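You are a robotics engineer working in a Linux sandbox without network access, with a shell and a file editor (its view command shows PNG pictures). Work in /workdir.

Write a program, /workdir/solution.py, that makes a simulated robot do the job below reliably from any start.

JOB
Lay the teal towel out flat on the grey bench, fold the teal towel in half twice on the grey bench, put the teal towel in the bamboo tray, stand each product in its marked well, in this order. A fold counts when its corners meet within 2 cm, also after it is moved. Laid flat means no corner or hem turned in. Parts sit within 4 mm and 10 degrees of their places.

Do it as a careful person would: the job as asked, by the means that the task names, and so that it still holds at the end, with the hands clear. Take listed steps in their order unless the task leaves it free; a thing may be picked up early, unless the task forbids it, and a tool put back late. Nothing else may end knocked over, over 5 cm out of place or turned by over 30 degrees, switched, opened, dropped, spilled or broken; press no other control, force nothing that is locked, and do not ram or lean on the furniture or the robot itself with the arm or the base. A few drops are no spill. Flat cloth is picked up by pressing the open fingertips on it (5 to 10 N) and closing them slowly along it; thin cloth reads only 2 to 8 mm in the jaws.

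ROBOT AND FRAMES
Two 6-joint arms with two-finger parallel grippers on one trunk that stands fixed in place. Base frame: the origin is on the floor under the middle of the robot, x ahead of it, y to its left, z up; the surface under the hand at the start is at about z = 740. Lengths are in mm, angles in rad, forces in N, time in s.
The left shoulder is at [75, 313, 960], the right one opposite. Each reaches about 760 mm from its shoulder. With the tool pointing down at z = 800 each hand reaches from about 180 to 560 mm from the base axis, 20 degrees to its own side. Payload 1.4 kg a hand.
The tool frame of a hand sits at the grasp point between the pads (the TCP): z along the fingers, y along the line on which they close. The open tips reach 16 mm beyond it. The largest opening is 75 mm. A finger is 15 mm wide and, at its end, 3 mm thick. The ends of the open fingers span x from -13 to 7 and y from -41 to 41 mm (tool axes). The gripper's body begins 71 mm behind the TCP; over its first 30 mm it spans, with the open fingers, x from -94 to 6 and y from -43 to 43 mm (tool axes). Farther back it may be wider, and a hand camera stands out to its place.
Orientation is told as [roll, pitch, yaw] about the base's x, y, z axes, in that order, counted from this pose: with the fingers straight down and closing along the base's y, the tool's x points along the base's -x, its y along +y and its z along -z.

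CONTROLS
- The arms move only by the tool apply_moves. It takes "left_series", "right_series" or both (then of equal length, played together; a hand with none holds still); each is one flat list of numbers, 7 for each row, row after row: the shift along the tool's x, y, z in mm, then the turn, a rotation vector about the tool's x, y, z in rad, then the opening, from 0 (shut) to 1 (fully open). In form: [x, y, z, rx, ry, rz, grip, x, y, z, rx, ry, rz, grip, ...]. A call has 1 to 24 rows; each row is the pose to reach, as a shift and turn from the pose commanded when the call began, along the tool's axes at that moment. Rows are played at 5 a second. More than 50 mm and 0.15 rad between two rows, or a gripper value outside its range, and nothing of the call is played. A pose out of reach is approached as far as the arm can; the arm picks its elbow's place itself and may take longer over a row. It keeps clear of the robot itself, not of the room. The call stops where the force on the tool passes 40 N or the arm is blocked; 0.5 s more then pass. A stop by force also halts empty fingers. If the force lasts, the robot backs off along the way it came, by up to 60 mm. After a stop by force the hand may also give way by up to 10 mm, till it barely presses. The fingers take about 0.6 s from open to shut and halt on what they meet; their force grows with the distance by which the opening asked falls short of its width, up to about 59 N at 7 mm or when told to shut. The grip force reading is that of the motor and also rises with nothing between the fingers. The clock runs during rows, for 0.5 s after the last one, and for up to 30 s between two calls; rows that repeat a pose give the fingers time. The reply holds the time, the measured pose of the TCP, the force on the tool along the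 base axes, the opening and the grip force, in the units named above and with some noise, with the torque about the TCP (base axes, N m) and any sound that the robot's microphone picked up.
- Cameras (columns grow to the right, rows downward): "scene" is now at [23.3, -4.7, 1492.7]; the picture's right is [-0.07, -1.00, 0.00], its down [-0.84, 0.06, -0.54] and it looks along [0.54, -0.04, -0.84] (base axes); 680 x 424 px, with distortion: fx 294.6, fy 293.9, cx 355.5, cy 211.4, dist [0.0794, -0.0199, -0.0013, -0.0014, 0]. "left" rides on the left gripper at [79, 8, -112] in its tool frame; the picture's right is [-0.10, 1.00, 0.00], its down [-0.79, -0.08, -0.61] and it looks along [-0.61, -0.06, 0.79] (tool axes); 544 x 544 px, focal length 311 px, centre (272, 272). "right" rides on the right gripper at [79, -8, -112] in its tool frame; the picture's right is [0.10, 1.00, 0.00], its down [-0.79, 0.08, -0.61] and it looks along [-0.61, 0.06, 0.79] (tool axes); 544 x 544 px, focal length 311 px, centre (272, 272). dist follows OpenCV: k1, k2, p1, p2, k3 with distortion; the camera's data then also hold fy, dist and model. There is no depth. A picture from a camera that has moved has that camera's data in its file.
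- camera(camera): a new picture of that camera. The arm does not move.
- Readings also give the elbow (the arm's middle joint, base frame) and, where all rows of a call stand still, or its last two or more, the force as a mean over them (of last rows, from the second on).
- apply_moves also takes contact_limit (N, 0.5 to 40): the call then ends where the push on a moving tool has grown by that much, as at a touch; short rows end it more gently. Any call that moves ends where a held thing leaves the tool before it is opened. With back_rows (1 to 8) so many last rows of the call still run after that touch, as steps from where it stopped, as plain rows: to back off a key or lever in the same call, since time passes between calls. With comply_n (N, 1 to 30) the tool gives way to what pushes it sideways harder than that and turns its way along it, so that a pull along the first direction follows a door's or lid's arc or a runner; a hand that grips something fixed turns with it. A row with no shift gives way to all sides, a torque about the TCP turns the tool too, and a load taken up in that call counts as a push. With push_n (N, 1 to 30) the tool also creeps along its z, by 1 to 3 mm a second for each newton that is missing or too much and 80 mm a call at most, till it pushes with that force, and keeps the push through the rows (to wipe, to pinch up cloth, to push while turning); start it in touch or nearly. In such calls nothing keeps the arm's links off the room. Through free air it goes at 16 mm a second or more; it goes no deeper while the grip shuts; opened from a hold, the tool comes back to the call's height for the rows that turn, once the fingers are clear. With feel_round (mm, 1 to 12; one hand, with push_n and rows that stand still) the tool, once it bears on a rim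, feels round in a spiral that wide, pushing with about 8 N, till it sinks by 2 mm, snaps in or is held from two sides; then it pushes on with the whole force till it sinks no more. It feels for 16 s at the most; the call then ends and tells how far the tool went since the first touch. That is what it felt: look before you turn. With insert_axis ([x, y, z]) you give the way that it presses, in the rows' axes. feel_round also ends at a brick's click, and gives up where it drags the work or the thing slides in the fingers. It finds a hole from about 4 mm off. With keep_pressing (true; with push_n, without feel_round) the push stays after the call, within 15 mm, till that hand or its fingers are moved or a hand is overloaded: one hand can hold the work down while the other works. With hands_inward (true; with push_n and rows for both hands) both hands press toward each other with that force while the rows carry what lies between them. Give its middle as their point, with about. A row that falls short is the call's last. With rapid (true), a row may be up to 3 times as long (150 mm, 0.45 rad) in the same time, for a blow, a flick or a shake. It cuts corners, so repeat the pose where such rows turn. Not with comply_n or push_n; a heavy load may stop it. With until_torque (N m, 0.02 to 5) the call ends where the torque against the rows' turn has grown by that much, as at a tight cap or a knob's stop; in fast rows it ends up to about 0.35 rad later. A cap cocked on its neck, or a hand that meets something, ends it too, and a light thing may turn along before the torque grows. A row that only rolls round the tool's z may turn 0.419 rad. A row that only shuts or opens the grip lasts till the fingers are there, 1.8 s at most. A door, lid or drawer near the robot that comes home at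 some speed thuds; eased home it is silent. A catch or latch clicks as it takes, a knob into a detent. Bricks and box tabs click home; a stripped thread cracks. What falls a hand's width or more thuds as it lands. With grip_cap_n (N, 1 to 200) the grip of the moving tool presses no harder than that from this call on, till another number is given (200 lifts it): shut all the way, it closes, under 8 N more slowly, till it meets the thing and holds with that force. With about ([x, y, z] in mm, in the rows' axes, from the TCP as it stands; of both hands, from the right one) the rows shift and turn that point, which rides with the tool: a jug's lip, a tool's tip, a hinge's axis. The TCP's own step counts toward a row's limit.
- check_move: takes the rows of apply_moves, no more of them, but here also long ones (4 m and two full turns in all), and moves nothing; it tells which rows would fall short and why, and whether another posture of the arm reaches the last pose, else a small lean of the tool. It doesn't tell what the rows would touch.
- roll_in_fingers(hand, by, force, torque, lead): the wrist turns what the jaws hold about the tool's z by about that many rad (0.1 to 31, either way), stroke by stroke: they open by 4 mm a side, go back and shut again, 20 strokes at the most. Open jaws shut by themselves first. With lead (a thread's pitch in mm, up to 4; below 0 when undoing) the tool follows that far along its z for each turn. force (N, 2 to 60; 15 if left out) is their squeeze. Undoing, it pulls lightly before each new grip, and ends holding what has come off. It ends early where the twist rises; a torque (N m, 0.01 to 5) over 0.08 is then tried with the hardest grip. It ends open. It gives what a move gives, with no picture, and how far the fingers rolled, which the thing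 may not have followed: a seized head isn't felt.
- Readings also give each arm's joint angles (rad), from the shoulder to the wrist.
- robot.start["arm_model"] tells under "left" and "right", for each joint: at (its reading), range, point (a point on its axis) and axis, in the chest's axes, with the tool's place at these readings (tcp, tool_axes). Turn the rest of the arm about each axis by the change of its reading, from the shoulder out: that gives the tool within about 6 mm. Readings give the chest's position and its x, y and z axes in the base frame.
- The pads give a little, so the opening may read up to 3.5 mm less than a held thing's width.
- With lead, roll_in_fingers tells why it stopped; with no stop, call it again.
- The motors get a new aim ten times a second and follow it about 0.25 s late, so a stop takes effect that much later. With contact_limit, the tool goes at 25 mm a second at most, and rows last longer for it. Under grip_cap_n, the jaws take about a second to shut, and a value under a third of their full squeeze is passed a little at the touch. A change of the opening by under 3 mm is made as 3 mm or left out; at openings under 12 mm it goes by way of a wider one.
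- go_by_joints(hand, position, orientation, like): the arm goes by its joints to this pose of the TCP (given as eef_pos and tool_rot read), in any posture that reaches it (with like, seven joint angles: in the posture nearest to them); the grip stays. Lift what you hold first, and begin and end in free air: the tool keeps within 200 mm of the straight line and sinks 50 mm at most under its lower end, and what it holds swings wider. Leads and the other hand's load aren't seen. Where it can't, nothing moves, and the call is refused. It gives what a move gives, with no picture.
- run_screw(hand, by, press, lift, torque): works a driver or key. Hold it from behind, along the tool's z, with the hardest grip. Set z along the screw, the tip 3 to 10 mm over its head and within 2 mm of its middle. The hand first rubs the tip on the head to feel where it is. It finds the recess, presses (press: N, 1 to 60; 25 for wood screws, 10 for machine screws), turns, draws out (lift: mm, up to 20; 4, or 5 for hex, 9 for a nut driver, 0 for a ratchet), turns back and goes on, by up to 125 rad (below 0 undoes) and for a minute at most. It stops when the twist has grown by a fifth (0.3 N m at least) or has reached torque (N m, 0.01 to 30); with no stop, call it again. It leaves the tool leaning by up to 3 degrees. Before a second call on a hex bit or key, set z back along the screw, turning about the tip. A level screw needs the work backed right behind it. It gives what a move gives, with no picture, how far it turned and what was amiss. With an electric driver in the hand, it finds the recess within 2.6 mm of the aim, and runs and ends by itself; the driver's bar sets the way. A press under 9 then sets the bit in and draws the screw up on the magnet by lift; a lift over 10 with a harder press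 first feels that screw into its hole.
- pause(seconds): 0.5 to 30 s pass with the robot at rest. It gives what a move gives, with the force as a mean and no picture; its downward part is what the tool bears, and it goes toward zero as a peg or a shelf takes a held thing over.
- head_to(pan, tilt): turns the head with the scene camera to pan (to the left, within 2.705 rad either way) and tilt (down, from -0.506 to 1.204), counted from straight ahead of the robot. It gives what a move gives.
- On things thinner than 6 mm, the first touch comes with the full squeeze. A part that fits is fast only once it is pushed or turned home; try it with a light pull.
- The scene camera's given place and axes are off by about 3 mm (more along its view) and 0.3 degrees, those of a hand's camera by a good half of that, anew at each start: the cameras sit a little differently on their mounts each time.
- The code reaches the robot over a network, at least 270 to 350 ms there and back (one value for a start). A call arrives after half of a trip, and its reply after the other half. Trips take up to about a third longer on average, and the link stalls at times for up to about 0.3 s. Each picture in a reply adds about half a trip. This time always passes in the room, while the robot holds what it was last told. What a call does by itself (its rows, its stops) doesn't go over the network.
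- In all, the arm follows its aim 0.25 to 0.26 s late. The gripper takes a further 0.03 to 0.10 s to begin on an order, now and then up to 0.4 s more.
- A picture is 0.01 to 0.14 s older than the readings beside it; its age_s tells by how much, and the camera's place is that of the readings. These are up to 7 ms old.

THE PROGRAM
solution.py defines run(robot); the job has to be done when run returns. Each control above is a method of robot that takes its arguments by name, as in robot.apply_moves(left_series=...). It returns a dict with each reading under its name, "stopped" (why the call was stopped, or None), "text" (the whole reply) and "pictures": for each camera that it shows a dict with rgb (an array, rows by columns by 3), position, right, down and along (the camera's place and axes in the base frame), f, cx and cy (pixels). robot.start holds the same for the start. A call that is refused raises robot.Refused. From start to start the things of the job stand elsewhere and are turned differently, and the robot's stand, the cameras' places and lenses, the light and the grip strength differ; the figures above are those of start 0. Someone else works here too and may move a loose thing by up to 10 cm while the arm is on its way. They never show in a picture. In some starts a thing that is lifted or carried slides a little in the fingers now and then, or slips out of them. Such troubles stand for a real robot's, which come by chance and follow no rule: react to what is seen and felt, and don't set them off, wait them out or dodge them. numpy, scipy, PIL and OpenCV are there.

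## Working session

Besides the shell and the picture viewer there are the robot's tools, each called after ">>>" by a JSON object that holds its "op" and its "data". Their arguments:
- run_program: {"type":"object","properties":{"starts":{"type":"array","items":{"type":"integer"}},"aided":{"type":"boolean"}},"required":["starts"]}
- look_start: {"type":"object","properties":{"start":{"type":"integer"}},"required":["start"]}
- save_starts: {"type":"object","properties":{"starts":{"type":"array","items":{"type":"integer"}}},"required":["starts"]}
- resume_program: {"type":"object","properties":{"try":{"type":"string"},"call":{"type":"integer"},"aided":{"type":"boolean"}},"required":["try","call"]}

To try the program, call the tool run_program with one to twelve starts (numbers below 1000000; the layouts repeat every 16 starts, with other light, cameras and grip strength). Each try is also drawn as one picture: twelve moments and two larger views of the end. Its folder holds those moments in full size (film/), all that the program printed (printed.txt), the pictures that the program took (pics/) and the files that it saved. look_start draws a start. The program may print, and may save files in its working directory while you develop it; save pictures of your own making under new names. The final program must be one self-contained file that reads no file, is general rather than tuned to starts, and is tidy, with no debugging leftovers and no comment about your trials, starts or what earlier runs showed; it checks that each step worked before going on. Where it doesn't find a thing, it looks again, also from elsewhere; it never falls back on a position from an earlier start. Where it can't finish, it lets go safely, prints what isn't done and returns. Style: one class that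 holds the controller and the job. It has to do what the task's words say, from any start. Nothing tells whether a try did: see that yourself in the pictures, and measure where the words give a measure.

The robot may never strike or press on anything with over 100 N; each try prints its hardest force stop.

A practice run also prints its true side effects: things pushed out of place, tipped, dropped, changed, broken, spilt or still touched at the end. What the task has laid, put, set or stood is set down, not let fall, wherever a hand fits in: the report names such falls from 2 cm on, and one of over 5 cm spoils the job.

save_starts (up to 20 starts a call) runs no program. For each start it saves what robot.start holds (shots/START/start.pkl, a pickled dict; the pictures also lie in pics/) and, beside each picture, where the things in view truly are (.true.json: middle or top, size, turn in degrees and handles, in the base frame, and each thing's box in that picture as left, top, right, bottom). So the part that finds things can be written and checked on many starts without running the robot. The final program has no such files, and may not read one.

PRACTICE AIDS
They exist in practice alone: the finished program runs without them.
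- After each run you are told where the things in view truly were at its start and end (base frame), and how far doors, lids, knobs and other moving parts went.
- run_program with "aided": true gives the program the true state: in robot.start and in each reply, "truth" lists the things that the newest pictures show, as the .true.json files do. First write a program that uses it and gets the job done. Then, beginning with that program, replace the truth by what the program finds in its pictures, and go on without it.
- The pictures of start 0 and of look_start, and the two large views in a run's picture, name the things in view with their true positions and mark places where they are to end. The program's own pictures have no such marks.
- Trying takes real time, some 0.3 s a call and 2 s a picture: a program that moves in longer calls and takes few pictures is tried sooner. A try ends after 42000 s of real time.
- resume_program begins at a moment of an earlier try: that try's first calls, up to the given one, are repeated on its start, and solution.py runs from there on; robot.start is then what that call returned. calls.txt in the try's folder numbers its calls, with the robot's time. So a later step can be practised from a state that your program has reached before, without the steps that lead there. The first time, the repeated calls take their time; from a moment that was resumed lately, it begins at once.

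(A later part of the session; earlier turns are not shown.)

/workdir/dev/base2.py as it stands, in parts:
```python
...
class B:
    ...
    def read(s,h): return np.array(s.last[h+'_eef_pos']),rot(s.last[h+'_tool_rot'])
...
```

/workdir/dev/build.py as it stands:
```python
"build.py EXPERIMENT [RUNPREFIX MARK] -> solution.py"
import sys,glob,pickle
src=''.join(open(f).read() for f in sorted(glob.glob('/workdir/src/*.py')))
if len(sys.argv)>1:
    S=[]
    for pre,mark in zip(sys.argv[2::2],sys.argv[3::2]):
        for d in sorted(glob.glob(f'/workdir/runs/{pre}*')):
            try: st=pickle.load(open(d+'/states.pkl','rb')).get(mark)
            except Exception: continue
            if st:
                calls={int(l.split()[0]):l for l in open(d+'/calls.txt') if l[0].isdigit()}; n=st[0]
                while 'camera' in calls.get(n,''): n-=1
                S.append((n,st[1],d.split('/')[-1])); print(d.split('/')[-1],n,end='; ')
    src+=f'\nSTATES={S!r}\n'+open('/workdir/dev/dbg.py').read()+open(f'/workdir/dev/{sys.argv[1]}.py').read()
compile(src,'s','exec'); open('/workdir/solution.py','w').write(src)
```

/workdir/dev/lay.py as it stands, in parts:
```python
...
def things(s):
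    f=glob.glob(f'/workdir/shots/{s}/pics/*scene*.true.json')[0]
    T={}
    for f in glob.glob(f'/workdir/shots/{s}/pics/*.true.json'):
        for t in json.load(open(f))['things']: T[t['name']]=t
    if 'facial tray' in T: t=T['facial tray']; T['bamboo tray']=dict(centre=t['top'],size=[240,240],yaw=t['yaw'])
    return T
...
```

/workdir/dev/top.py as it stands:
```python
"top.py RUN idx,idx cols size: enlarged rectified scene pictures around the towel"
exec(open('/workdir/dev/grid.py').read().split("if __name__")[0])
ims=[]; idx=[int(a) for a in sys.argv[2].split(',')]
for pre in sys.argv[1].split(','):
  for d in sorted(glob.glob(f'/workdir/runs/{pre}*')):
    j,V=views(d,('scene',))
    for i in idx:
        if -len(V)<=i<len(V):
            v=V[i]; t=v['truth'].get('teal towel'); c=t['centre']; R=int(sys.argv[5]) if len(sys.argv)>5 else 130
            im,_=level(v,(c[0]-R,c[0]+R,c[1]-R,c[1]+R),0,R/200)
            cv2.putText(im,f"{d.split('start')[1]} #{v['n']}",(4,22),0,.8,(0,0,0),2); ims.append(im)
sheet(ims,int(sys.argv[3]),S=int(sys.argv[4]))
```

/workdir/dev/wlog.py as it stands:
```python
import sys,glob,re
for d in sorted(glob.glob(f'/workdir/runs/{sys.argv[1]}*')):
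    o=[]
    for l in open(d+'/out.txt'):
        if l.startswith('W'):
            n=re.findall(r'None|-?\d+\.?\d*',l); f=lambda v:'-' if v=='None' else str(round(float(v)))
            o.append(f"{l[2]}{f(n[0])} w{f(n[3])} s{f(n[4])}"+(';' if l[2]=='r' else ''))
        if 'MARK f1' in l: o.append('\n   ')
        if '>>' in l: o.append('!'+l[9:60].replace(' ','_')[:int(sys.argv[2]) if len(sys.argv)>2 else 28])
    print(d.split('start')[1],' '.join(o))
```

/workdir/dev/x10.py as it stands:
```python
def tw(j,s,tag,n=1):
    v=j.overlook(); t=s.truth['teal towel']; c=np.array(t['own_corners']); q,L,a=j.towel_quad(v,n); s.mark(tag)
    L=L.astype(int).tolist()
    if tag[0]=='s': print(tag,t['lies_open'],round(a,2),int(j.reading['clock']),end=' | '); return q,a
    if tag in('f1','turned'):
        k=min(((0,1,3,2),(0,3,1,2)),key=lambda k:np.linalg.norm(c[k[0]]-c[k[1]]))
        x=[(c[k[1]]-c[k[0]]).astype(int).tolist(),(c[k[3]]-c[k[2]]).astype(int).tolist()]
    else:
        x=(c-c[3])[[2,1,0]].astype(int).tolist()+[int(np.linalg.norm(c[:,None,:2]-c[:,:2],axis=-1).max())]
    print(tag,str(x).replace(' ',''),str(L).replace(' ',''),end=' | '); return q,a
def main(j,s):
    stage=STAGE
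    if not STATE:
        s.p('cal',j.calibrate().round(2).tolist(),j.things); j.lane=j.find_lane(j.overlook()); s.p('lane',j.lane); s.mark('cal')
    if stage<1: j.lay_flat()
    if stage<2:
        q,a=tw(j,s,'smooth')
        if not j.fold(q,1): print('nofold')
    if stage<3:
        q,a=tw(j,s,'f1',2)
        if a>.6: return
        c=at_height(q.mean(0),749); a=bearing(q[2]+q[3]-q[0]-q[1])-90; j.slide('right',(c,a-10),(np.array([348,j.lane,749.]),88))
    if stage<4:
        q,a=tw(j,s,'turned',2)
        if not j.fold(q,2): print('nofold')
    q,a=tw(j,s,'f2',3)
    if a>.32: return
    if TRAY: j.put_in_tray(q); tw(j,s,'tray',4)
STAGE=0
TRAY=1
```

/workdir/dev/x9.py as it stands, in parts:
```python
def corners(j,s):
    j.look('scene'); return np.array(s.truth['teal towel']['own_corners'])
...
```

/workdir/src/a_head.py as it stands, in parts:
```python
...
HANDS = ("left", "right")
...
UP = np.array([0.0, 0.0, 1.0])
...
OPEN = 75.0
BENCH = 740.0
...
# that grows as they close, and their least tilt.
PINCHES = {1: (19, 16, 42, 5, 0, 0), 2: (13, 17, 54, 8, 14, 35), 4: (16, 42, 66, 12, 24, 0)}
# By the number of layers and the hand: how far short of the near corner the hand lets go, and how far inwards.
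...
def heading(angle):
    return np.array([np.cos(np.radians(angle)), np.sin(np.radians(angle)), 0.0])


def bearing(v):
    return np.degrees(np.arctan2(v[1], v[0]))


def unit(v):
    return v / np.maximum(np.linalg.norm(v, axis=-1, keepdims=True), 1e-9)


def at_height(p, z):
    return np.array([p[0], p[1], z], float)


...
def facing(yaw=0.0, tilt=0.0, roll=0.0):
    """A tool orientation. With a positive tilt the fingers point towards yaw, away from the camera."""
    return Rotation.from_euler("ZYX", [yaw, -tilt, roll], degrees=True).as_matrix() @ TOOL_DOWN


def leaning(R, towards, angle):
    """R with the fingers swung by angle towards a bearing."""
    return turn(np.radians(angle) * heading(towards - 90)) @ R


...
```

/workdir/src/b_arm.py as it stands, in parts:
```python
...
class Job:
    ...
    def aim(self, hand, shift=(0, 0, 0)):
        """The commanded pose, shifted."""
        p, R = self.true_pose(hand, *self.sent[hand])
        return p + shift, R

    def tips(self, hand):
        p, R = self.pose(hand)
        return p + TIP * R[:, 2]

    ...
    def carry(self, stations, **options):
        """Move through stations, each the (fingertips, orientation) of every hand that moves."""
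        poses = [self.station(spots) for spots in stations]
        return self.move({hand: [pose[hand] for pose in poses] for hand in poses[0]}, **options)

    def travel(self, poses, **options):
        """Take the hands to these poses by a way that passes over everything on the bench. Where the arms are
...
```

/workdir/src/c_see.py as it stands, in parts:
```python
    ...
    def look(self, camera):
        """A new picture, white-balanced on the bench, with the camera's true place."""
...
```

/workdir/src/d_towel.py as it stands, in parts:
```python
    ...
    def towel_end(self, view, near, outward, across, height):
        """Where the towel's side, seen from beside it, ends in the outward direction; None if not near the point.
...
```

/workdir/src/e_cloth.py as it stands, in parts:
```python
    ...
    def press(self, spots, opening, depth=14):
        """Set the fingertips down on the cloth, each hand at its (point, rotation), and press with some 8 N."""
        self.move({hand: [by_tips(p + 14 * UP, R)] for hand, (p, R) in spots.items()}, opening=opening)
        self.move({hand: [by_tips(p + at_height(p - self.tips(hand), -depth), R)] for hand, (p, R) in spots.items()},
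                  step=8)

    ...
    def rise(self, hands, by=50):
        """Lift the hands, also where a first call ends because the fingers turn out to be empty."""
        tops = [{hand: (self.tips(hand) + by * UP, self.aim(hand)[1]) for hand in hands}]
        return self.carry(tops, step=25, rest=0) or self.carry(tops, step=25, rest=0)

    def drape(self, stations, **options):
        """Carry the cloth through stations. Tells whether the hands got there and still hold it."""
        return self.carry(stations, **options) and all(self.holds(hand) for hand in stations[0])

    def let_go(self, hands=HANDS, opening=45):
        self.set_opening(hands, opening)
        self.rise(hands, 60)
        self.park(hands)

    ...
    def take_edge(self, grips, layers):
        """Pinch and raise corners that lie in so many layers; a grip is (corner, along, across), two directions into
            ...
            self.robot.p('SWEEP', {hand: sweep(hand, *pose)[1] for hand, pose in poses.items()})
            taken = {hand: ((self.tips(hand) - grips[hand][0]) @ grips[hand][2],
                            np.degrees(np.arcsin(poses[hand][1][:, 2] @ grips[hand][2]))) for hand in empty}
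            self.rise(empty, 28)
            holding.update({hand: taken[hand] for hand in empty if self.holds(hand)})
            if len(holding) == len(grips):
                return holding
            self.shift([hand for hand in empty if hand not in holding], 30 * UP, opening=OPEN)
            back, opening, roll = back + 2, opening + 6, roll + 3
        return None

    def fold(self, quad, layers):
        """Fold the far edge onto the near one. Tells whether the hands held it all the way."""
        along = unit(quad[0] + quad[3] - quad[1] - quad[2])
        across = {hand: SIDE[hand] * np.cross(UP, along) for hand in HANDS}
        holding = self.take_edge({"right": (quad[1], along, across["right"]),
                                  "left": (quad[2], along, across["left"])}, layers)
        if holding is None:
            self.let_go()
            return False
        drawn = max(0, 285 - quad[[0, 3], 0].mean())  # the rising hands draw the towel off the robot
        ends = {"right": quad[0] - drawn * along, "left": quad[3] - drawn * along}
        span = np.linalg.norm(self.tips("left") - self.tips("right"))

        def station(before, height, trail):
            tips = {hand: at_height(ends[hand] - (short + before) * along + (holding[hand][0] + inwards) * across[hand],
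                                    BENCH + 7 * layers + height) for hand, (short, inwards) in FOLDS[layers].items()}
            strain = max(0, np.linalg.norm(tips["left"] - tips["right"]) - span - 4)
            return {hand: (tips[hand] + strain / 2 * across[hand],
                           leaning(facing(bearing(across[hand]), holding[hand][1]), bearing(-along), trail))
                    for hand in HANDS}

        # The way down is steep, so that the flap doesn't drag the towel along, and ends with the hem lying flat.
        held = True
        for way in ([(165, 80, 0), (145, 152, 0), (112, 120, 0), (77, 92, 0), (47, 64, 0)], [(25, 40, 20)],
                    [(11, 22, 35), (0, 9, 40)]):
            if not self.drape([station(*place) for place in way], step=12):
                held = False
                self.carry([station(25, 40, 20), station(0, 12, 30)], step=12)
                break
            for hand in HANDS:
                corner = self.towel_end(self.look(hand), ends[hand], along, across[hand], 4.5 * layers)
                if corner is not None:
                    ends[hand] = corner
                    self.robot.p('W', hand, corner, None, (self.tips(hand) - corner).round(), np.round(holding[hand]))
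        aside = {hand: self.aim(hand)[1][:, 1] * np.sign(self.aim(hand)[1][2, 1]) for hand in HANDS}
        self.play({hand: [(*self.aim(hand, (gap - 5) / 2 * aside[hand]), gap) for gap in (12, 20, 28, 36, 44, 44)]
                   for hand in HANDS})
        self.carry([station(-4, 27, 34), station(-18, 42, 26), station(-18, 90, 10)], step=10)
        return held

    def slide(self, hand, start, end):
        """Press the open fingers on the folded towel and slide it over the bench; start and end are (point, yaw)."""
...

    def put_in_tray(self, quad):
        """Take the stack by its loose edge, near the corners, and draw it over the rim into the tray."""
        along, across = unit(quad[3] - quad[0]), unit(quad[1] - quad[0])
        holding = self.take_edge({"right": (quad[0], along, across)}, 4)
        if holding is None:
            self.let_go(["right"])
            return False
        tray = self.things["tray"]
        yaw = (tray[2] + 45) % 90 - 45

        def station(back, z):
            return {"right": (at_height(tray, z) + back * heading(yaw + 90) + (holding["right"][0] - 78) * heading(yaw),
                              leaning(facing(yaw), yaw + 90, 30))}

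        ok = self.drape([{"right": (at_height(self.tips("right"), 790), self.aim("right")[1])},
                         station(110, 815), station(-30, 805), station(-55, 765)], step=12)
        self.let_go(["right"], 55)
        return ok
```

View /workdir/tmp/a.png

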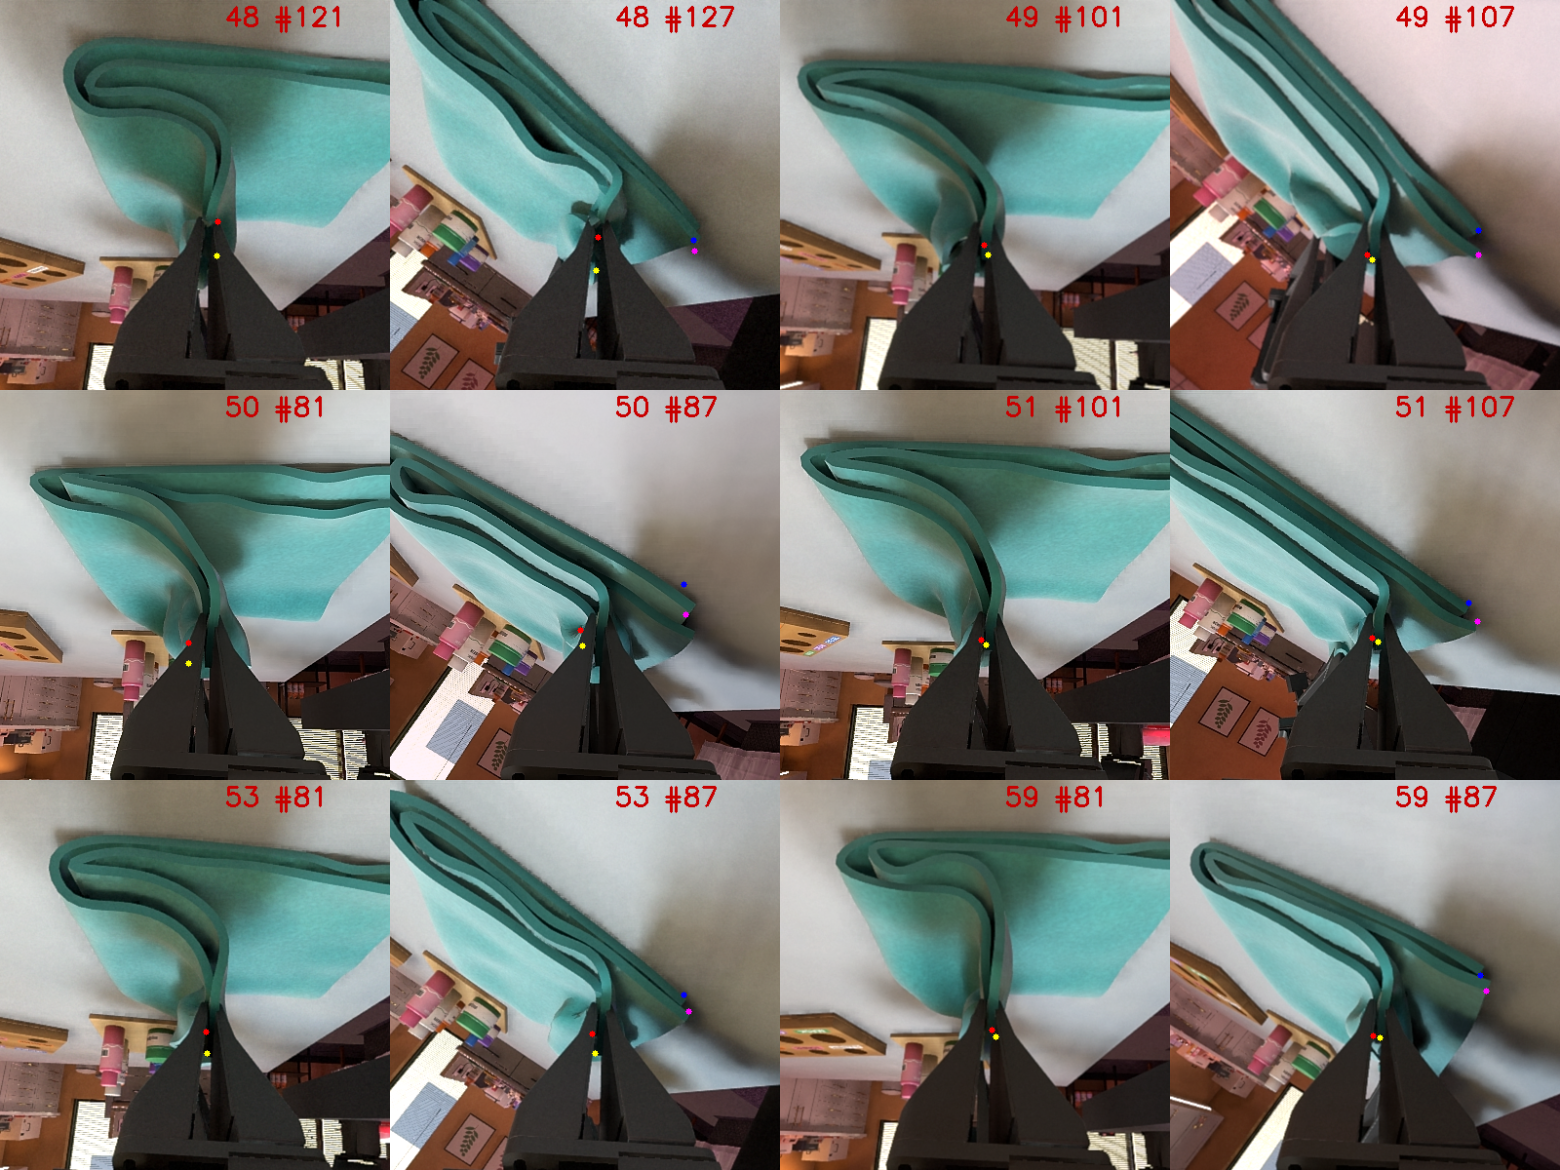

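```bash
cd /workdir && python3 - <<'E'
p='src/e_cloth.py'; s=open(p).read()
s=s.replace("back + 2, opening + 6, roll + 3","back + 2, min(OPEN, opening + 6), roll + 3")
s=s.replace('max(0, 285 - quad','max(0, 280 - quad')
s=s.replace('''([(165, 80, 0), (145, 152, 0), (112, 120, 0), (77, 92, 0), (47, 64, 0)], [(25, 40, 20)],
                    [(11, 22, 35), (0, 9, 40)]):''','''([(200, 80, 0), (178, 152, 0), (135, 122, 0), (95, 94, 0), (60, 70, 0)], [(25, 40, 20)],
                    [(11, 22, 35), (0, 9, 40)]):''')
a=s.index('''            for hand in HANDS:
                corner = self.towel_end(self.look(hand), ends'''); b=s.index('        aside = {hand')
s=s[:a]+'''            seen = {hand: self.towel_end(self.look(hand), ends[hand], along, across[hand], 4.5 * layers)
                    for hand in HANDS}
            moved = {hand: corner - ends[hand] for hand, corner in seen.items() if corner is not None}
            for hand in HANDS:
                ends[hand] = ends[hand] + moved.get(hand, sum(moved.values()))
                if hand in moved: self.robot.p('W', hand, ends[hand], None, (self.tips(hand) - ends[hand]).round(), np.round(holding[hand]))
'''+s[b:]
a=s.index('    def put_in_tray')
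s=s[:a]+'''    def stroke(self, quad):
        """Hold the stack down where its creases meet and stroke its top layer out towards the loose corners."""
        out = unit(quad[0] - quad[2])
        middle = at_height(quad.mean(0), BENCH + 20)
        pin = middle - 62 * out, leaning(facing(-45), bearing(out), 20)
        R = leaning(facing(45), bearing(-out), 25)
        self.travel(self.station({"left": (pin[0] + 40 * UP, pin[1]), "right": (middle + 15 * out + 40 * UP, R)}), opening=24)
        self.press({"left": pin}, 24, 22)
        self.carry([{"right": (at_height(p, BENCH + z), R)} for p, z in
                    ((middle + 15 * out, 30), (middle + 20 * out, 13), (quad[0], 13), (quad[0] + 25 * out, 30))], step=8)
        self.rise(HANDS, 50)

    def put_in_tray(self, quad):
        """Take the stack by the middle of its crease, which faces the tray, and draw it over the rim."""
        along, across = unit(quad[3] - quad[0]), unit(quad[1] - quad[0])
        holding = self.take_edge({"right": (quad[0], along, across)}, 4)
        if holding is None:
            self.let_go(["right"])
            return False
        tray = self.things["tray"]
        yaw = (tray[2] + 45) % 90 - 45

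        def station(back, z):
            return {"right": (at_height(tray, z) + back * heading(yaw + 90) + (holding["right"][0] - 78) * heading(yaw),
                              leaning(facing(yaw), yaw + 90, 36))}

        ok = self.drape([{"right": (at_height(self.tips("right"), 790), self.aim("right")[1])},
                         station(110, 815), station(-25, 805), station(-50, 765)], step=12)
        self.let_go(["right"], 55)
        return ok
'''
open(p,'w').write(s)
p='src/a_head.py'; s=open(p).read()
s=s.replace('4: (16, 42, 66, 12, 24, 0)','4: (18, 76, 66, 14, 22, 0)')
open(p,'w').write(s)
p='dev/x10.py'; s=open(p).read()
s=s.replace('''    if TRAY: j.put_in_tray(q); tw(j,s,'tray',4)
''','''    j.stroke(q); q,a=tw(j,s,'stroked',3)
    c=at_height(q.mean(0),758); a=bearing(q[1]+q[2]-q[0]-q[3]); j.slide('right',(c,a+80),(np.array([365,j.lane+15,758.]),-10)); q,a=tw(j,s,'rot',3)
    j.put_in_tray(q); tw(j,s,'tray',4)
''').replace("if tag[0]=='s'","if tag=='smooth'").replace("x=(c-c[3])[[2,1,0]].astype(int).tolist()+","c=c[np.argsort(c[:,2])[::-1]]; x=(c-c[3])[[2,1,0]].astype(int).tolist()+").replace("print(tag,str(x).replace(' ',''),str(L).replace(' ',''),end=' | ')","print(tag,str(x).replace(' ',''),end=' | ')")
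open(p,'w').write(s)
E
python3 dev/build.py x10
```

```text
(no output)
```

>>> {"op": "run_program", "data": {"starts": [48,49,50,51,52,53,59], "aided": true}}

```text
start 48: the program ran to its end; ended at 279 s after 124 calls; force stops 0; side effects: none; picture: runs/046_start48/film.png
truly, at the start (base frame, mm): teal towel middle [404.0, 1.0, 758.0], its own corners [[280.0, -23.0, 743.0], [403.0, -98.0, 743.0], [526.0, -28.0, 743.0], [370.0, 110.0, 743.0]], 35% lying open; grey bench top [600.0, -55.0, 740.0], turned -90.0 degrees; facial tray top [399.0, -414.0, 745.0], turned -112.0 degrees; facial caddy middle [657.0, 210.0, 750.0], turned 38.0 degrees; small cleanser bottle middle [473.0, 266.0, 792.0], turned -85.0 degrees; small toner bottle middle [478.0, 198.0, 788.0], turned -85.0 degrees; small serum bottle middle [467.0, 334.0, 781.0], turned -85.0 degrees; small mask jar middle [410.0, 193.0, 769.0], turned -85.0 degrees; small cream jar middle [399.0, 328.0, 768.0], turned -85.0 degrees; small eye gel vial middle [405.0, 261.0, 776.0], turned -85.0 degrees; goods board middle [439.0, 263.0, 744.0], turned -85.0 degrees; bamboo tray middle [399.0, -414.0, 751.0], turned -112.0 degrees
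truly, at the end (base frame, mm): teal towel middle [397.0, -418.0, 757.0], its own corners [[337.0, -344.0, 764.0], [354.0, -320.0, 759.0], [355.0, -319.0, 754.0], [356.0, -320.0, 748.0]], 27% lying open; grey bench top [600.0, -55.0, 740.0], turned -90.0 degrees; facial tray top [399.0, -414.0, 745.0], turned -112.0 degrees; facial caddy middle [657.0, 210.0, 750.0], turned 38.0 degrees; small cleanser bottle middle [473.0, 266.0, 792.0], turned -85.0 degrees; small toner bottle middle [478.0, 198.0, 788.0], turned -85.0 degrees; small serum bottle middle [467.0, 334.0, 781.0], turned -85.0 degrees; small mask jar middle [410.0, 193.0, 769.0], turned -85.0 degrees; small cream jar middle [399.0, 328.0, 768.0], turned -85.0 degrees; small eye gel vial middle [405.0, 261.0, 776.0], turned -85.0 degrees; bamboo tray middle [399.0, -414.0, 751.0], turned -112.0 degrees; goods board middle [439.0, 263.0, 744.0], turned -85.0 degrees
smooth 0.99 0.98 110 | f1 [[-1,9,13],[2,8,6]] | turned [[-9,0,14],[-7,2,5]] | f2 [[-7,2,5],[-7,4,11],[10,7,22],17] | stroked [[-8,1,5],[-10,2,10],[7,0,18],17] | rot [[1,8,4],[2,11,10],[2,-6,17],17] | tray [[-1,1,6],[-2,0,11],[-19,-24,16],30] |

start 49: the program ran to its end; ended at 278 s after 117 calls; force stops 0; side effects: none; picture: runs/046_start49/film.png
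truly, at the start (base frame, mm): teal towel middle [404.0, 1.0, 758.0], its own corners [[280.0, -23.0, 743.0], [403.0, -98.0, 743.0], [526.0, -28.0, 743.0], [370.0, 110.0, 743.0]], 35% lying open; grey bench top [600.0, -55.0, 740.0], turned -90.0 degrees; facial tray top [405.0, -368.0, 745.0], turned -71.0 degrees; facial caddy middle [634.0, 233.0, 750.0], turned 106.0 degrees; small cleanser bottle middle [462.0, 247.0, 792.0], turned -90.0 degrees; small toner bottle middle [463.0, 179.0, 788.0], turned -90.0 degrees; small serum bottle middle [461.0, 315.0, 781.0], turned -90.0 degrees; small mask jar middle [395.0, 178.0, 769.0], turned -90.0 degrees; small cream jar middle [393.0, 314.0, 768.0], turned -90.0 degrees; small eye gel vial middle [394.0, 246.0, 776.0], turned -90.0 degrees; goods board middle [428.0, 247.0, 744.0], turned -90.0 degrees; bamboo tray middle [405.0, -368.0, 751.0], turned -71.0 degrees
truly, at the end (base frame, mm): teal towel middle [407.0, -368.0, 758.0], its own corners [[321.0, -333.0, 765.0], [320.0, -312.0, 757.0], [315.0, -318.0, 754.0], [310.0, -308.0, 748.0]], 27% lying open; grey bench top [600.0, -55.0, 740.0], turned -90.0 degrees; facial tray top [405.0, -368.0, 745.0], turned -71.0 degrees; facial caddy middle [634.0, 233.0, 750.0], turned 106.0 degrees; small cleanser bottle middle [462.0, 247.0, 792.0], turned -90.0 degrees; small toner bottle middle [463.0, 179.0, 788.0], turned -90.0 degrees; small serum bottle middle [461.0, 315.0, 781.0], turned -90.0 degrees; small mask jar middle [395.0, 178.0, 769.0], turned -90.0 degrees; small cream jar middle [393.0, 314.0, 768.0], turned -90.0 degrees; small eye gel vial middle [394.0, 246.0, 776.0], turned -90.0 degrees; bamboo tray middle [405.0, -368.0, 751.0], turned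 -71.0 degrees; goods board middle [428.0, 247.0, 744.0], turned -90.0 degrees
smooth 0.99 0.99 110 | f1 [[3,7,15],[2,1,6]] | turned [[-7,3,14],[0,1,6]] | f2 [[-1,1,6],[-5,9,13],[15,10,21],20] | stroked [[-1,1,5],[-9,4,9],[8,1,17],17] | rot [[0,2,5],[3,10,9],[1,-6,18],16] | tray [[5,-10,6],[10,-4,9],[11,-25,17],27] |

start 50: the program ran to its end; ended at 274 s after 117 calls; force stops 0; side effects: none; picture: runs/046_start50/film.png
truly, at the start (base frame, mm): teal towel middle [404.0, 1.0, 758.0], its own corners [[280.0, -23.0, 743.0], [403.0, -98.0, 743.0], [526.0, -28.0, 743.0], [370.0, 110.0, 743.0]], 35% lying open; grey bench top [600.0, -55.0, 740.0], turned -90.0 degrees; facial tray top [350.0, -352.0, 745.0], turned -75.0 degrees; facial caddy middle [654.0, 155.0, 750.0], turned 75.0 degrees; small cleanser bottle middle [466.0, 233.0, 792.0], turned -92.0 degrees; small toner bottle middle [464.0, 165.0, 788.0], turned -92.0 degrees; small serum bottle middle [467.0, 301.0, 781.0], turned -92.0 degrees; small mask jar middle [396.0, 167.0, 769.0], turned -92.0 degrees; small cream jar middle [399.0, 303.0, 768.0], turned -92.0 degrees; small eye gel vial middle [398.0, 235.0, 776.0], turned -92.0 degrees; bamboo tray middle [350.0, -352.0, 751.0], turned -75.0 degrees; goods board middle [432.0, 234.0, 744.0], turned -92.0 degrees
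truly, at the end (base frame, mm): teal towel middle [353.0, -348.0, 758.0], its own corners [[263.0, -319.0, 764.0], [265.0, -296.0, 760.0], [263.0, -289.0, 754.0], [260.0, -290.0, 748.0]], 27% lying open; grey bench top [600.0, -55.0, 740.0], turned -90.0 degrees; facial tray top [350.0, -352.0, 745.0], turned -75.0 degrees; facial caddy middle [654.0, 155.0, 750.0], turned 75.0 degrees; small cleanser bottle middle [466.0, 233.0, 792.0], turned -92.0 degrees; small toner bottle middle [464.0, 165.0, 788.0], turned -92.0 degrees; small serum bottle middle [467.0, 301.0, 781.0], turned -92.0 degrees; small mask jar middle [396.0, 167.0, 769.0], turned -92.0 degrees; small cream jar middle [399.0, 303.0, 768.0], turned -92.0 degrees; small eye gel vial middle [398.0, 235.0, 776.0], turned -92.0 degrees; bamboo tray middle [350.0, -352.0, 751.0], turned -75.0 degrees; goods board middle [432.0, 234.0, 744.0], turned -92.0 degrees
smooth 0.98 0.98 101 | f1 [[5,15,18],[7,5,15]] | turned [[-14,6,18],[-5,5,12]] | f2 [[-7,4,6],[-3,9,12],[17,20,20],28] | stroked [[-9,3,4],[-5,3,10],[9,-2,17],18] | rot [[3,8,5],[4,6,11],[1,-8,17],16] | tray [[3,1,6],[5,-6,12],[3,-29,16],30] |

start 51: the program ran to its end; ended at 388 s after 150 calls; force stops 0; side effects: none; picture: runs/046_start51/film.png
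truly, at the start (base frame, mm): teal towel middle [404.0, 1.0, 758.0], its own corners [[280.0, -23.0, 743.0], [403.0, -98.0, 743.0], [526.0, -28.0, 743.0], [370.0, 110.0, 743.0]], 35% lying open; grey bench top [600.0, -55.0, 740.0], turned -90.0 degrees; facial tray top [434.0, -433.0, 745.0], turned -121.0 degrees; facial caddy middle [640.0, 126.0, 750.0], turned -130.0 degrees; small cleanser bottle middle [474.0, 276.0, 792.0], turned -84.0 degrees; small toner bottle middle [482.0, 208.0, 788.0], turned -84.0 degrees; small serum bottle middle [467.0, 344.0, 781.0], turned -84.0 degrees; small mask jar middle [414.0, 201.0, 769.0], turned -84.0 degrees; small cream jar middle [399.0, 336.0, 768.0], turned -84.0 degrees; small eye gel vial middle [407.0, 268.0, 776.0], turned -84.0 degrees; goods board middle [441.0, 272.0, 744.0], turned -84.0 degrees; bamboo tray middle [434.0, -433.0, 751.0], turned -121.0 degrees
truly, at the end (base frame, mm): teal towel middle [432.0, -435.0, 757.0], its own corners [[386.0, -353.0, 766.0], [403.0, -332.0, 761.0], [394.0, -331.0, 754.0], [395.0, -332.0, 748.0]], 27% lying open; grey bench top [600.0, -55.0, 740.0], turned -90.0 degrees; facial tray top [434.0, -433.0, 745.0], turned -121.0 degrees; facial caddy middle [640.0, 126.0, 750.0], turned -130.0 degrees; small cleanser bottle middle [474.0, 276.0, 792.0], turned -84.0 degrees; small toner bottle middle [482.0, 208.0, 788.0], turned -84.0 degrees; small serum bottle middle [467.0, 344.0, 781.0], turned -84.0 degrees; small mask jar middle [414.0, 201.0, 769.0], turned -84.0 degrees; small cream jar middle [399.0, 336.0, 768.0], turned -84.0 degrees; small eye gel vial middle [407.0, 268.0, 776.0], turned -84.0 degrees; bamboo tray middle [434.0, -433.0, 751.0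], turned -121.0 degrees; goods board middle [441.0, 272.0, 744.0], turned -84.0 degrees
smooth 1.0 1.0 219 | f1 [[-6,12,16],[2,7,7]] | turned [[-9,-3,15],[-7,4,6]] | f2 [[-8,3,3],[-13,16,13],[15,27,19],33] | stroked [[-8,2,3],[-15,11,11],[8,7,18],23] | rot [[4,9,2],[13,17,12],[9,-6,18],23] | tray [[-1,1,6],[8,0,13],[-9,-21,18],27] |

start 52: the program ran to its end; ended at 294 s after 117 calls; force stops 0; side effects: none; picture: runs/046_start52/film.png
truly, at the start (base frame, mm): teal towel middle [404.0, 1.0, 758.0], its own corners [[280.0, -23.0, 743.0], [403.0, -98.0, 743.0], [526.0, -28.0, 743.0], [370.0, 110.0, 743.0]], 35% lying open; grey bench top [600.0, -55.0, 740.0], turned -90.0 degrees; facial caddy middle [647.0, 181.0, 750.0], turned 169.0 degrees; small cleanser bottle middle [468.0, 219.0, 792.0], turned -97.0 degrees; small toner bottle middle [460.0, 152.0, 788.0], turned -97.0 degrees; small serum bottle middle [477.0, 287.0, 781.0], turned -97.0 degrees; small mask jar middle [392.0, 160.0, 769.0], turned -97.0 degrees; small cream jar middle [409.0, 295.0, 768.0], turned -97.0 degrees; small eye gel vial middle [401.0, 228.0, 776.0], turned -97.0 degrees; goods board middle [435.0, 224.0, 744.0], turned -97.0 degrees; bamboo tray middle [365.0, -434.0, 751.0], turned -77.0 degrees
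truly, at the end (base frame, mm): teal towel middle [375.0, -435.0, 757.0], its own corners [[297.0, -392.0, 766.0], [295.0, -361.0, 757.0], [286.0, -369.0, 754.0], [288.0, -371.0, 748.0]], 27% lying open; grey bench top [600.0, -55.0, 740.0], turned -90.0 degrees; facial tray top [365.0, -434.0, 745.0], turned -77.0 degrees; facial caddy middle [647.0, 181.0, 750.0], turned 169.0 degrees; small cleanser bottle middle [468.0, 219.0, 792.0], turned -97.0 degrees; small toner bottle middle [460.0, 152.0, 788.0], turned -97.0 degrees; small serum bottle middle [477.0, 287.0, 781.0], turned -97.0 degrees; small mask jar middle [392.0, 160.0, 769.0], turned -97.0 degrees; small cream jar middle [409.0, 295.0, 768.0], turned -97.0 degrees; small eye gel vial middle [401.0, 228.0, 776.0], turned -97.0 degrees; bamboo tray middle [365.0, -434.0, 751.0], turned -77.0 degrees; goods board middle [435.0, 224.0, 744.0], turned -97.0 degrees
smooth 0.99 0.98 121 | f1 [[-7,12,13],[-3,10,12]] | turned [[-12,-6,13],[-11,-4,10]] | f2 [[-7,-7,6],[-12,1,10],[6,22,21],31] | stroked [[-7,-7,6],[-16,-1,8],[1,7,19],18] | rot [[-6,8,6],[0,16,8],[7,-1,19],18] | tray [[-2,2,6],[7,10,9],[9,-21,18],31] |

start 53: the program ran to its end; ended at 414 s after 167 calls; force stops 0; side effects: none; picture: runs/046_start53/film.png
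truly, at the start (base frame, mm): teal towel middle [404.0, 1.0, 758.0], its own corners [[280.0, -23.0, 743.0], [403.0, -98.0, 743.0], [526.0, -28.0, 743.0], [370.0, 110.0, 743.0]], 35% lying open; grey bench top [600.0, -55.0, 740.0], turned -90.0 degrees; facial tray top [401.0, -438.0, 745.0], turned -100.0 degrees; facial caddy middle [677.0, 196.0, 750.0], turned 147.0 degrees; small cleanser bottle middle [485.0, 215.0, 792.0], turned -98.0 degrees; small toner bottle middle [476.0, 147.0, 788.0], turned -98.0 degrees; small serum bottle middle [495.0, 282.0, 781.0], turned -98.0 degrees; small mask jar middle [408.0, 157.0, 769.0], turned -98.0 degrees; small cream jar middle [427.0, 292.0, 768.0], turned -98.0 degrees; small eye gel vial middle [418.0, 224.0, 776.0], turned -98.0 degrees; goods board middle [451.0, 219.0, 744.0], turned -98.0 degrees
truly, at the end (base frame, mm): teal towel middle [407.0, -442.0, 757.0], its own corners [[345.0, -353.0, 758.0], [340.0, -358.0, 754.0], [340.0, -363.0, 748.0], [341.0, -375.0, 772.0]], 27% lying open; grey bench top [600.0, -55.0, 740.0], turned -90.0 degrees; facial tray top [401.0, -438.0, 745.0], turned -100.0 degrees; facial caddy middle [677.0, 196.0, 750.0], turned 147.0 degrees; small cleanser bottle middle [484.0, 215.0, 792.0], turned -98.0 degrees; small toner bottle middle [475.0, 147.0, 788.0], turned -98.0 degrees; small serum bottle middle [494.0, 282.0, 781.0], turned -98.0 degrees; small mask jar middle [407.0, 157.0, 769.0], turned -98.0 degrees; small cream jar middle [427.0, 292.0, 768.0], turned -98.0 degrees; small eye gel vial middle [417.0, 224.0, 776.0], turned -98.0 degrees; bamboo tray middle [401.0, -438.0, 751.0], turned -100.0 degrees; goods board middle [451.0, 219.0, 744.0],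 turned -98.0 degrees
smooth 0.97 0.97 244 | f1 [[13,-15,-5],[0,-9,-10]] | turned [[16,11,-5],[8,-1,-10]] | f2 [[-10,0,8],[-16,7,9],[-3,15,28],17] | stroked [[-11,0,6],[-18,4,9],[-3,3,25],18] | rot [[-1,11,6],[3,17,9],[4,3,25],17] | tray [[0,5,6],[5,10,10],[1,-12,24],22] |

start 59: the program ran to its end; ended at 270 s after 117 calls; force stops 0; side effects: none; picture: runs/046_start59/film.png
truly, at the start (base frame, mm): teal towel middle [404.0, 1.0, 758.0], its own corners [[280.0, -23.0, 743.0], [403.0, -98.0, 743.0], [526.0, -28.0, 743.0], [370.0, 110.0, 743.0]], 35% lying open; grey bench top [600.0, -55.0, 740.0], turned -90.0 degrees; facial tray top [324.0, -349.0, 745.0], turned -85.0 degrees; facial caddy middle [637.0, 149.0, 750.0], turned 8.0 degrees; small cleanser bottle middle [469.0, 241.0, 792.0], turned -84.0 degrees; small toner bottle middle [476.0, 174.0, 788.0], turned -84.0 degrees; small serum bottle middle [453.0, 383.0, 752.0], turned -172.0 degrees; small mask jar middle [408.0, 167.0, 769.0], turned -84.0 degrees; small cream jar middle [394.0, 302.0, 768.0], turned -84.0 degrees; small eye gel vial middle [401.0, 234.0, 776.0], turned -84.0 degrees; goods board middle [435.0, 238.0, 744.0], turned -84.0 degrees; bamboo tray middle [324.0, -349.0, 751.0], turned -85.0 degrees
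truly, at the end (base frame, mm): teal towel middle [326.0, -348.0, 759.0], its own corners [[247.0, -301.0, 765.0], [255.0, -273.0, 762.0], [256.0, -276.0, 756.0], [250.0, -261.0, 749.0]], 27% lying open; grey bench top [600.0, -55.0, 740.0], turned -90.0 degrees; facial tray top [324.0, -349.0, 745.0], turned -85.0 degrees; facial caddy middle [637.0, 149.0, 750.0], turned 8.0 degrees; small cleanser bottle middle [469.0, 241.0, 792.0], turned -84.0 degrees; small toner bottle middle [476.0, 174.0, 788.0], turned -84.0 degrees; small serum bottle middle [453.0, 383.0, 752.0], turned -172.0 degrees; small mask jar middle [408.0, 167.0, 769.0], turned -84.0 degrees; small cream jar middle [394.0, 302.0, 768.0], turned -84.0 degrees; small eye gel vial middle [401.0, 234.0, 776.0], turned -84.0 degrees; bamboo tray middle [324.0, -349.0, 751.0], turned -85.0 degrees; goods board middle [435.0, 238.0, 744.0], turned -84.0 degrees
smooth 0.98 0.98 103 | f1 [[-1,8,13],[2,-2,12]] | turned [[-3,2,11],[0,3,12]] | f2 [[0,1,6],[-4,1,12],[21,3,25],25] | stroked [[-1,1,6],[-6,-1,12],[16,-5,16],22] | rot [[1,0,6],[-2,5,12],[-2,-15,16],20] | tray [[6,-15,7],[5,-12,13],[-3,-40,16],40] |
```

```bash
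cd /workdir; python3 dev/top.py 046 -4,-3,-1 6 260 120; python3 dev/wlog.py 046
```

```text
48 l290 w- s76 r292 w- s80; l291 w- s51 r293 w- s54; r288 w- s37; 
    l287 w- s83 r280 w- s76; l287 w- s46 r280 w- s51; l281 w- s31 r274 w- s38;
49 l287 w- s82 r291 w- s79; l288 w- s55 r292 w- s52; l283 w- s35 r286 w- s37; 
    l285 w- s86 r291 w- s69; l278 w- s58 r292 w- s50; l268 w- s38 r286 w- s34;
50 l285 w- s84 r274 w- s95; l286 w- s56 r274 w- s58; l278 w- s41 r276 w- s33; 
    l280 w- s89 r276 w- s81; l276 w- s53 r276 w- s49; l273 w- s30 r269 w- s38;
51 l282 w- s79 r303 w- s74; l283 w- s55 r304 w- s49; l278 w- s36 r302 w- s30; 
    l270 w- s98 r277 w- s84; l267 w- s51 r276 w- s52; l256 w- s38 r267 w- s42;
52 l289 w- s79 r291 w- s80; l291 w- s52 r292 w- s55; r287 w- s36; 
    l274 w- s95 r281 w- s76; l270 w- s54 r282 w- s49; l258 w- s40 r271 w- s38;
53 !'stopped_in_row_5_(left_hand !'stopped_in_row_5_(left_hand !'stopped_in_row_3_(right_han l278 w- s95 r294 w- s78; l279 w- s57 r294 w- s52; l276 w- s37 r290 w- s32; 
    l288 w- s84 r284 w- s79; l287 w- s52 r285 w- s53; l284 w- s34 r286 w- s31;
59 !"right_hand_out_of_reach,_ap l287 w- s80 r289 w- s86; l288 w- s52 r289 w- s58; l280 w- s37 r286 w- s39; 
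    l289 w- s82 r278 w- s79; l289 w- s45 r278 w- s55; l283 w- s29 r276 w- s36;
```

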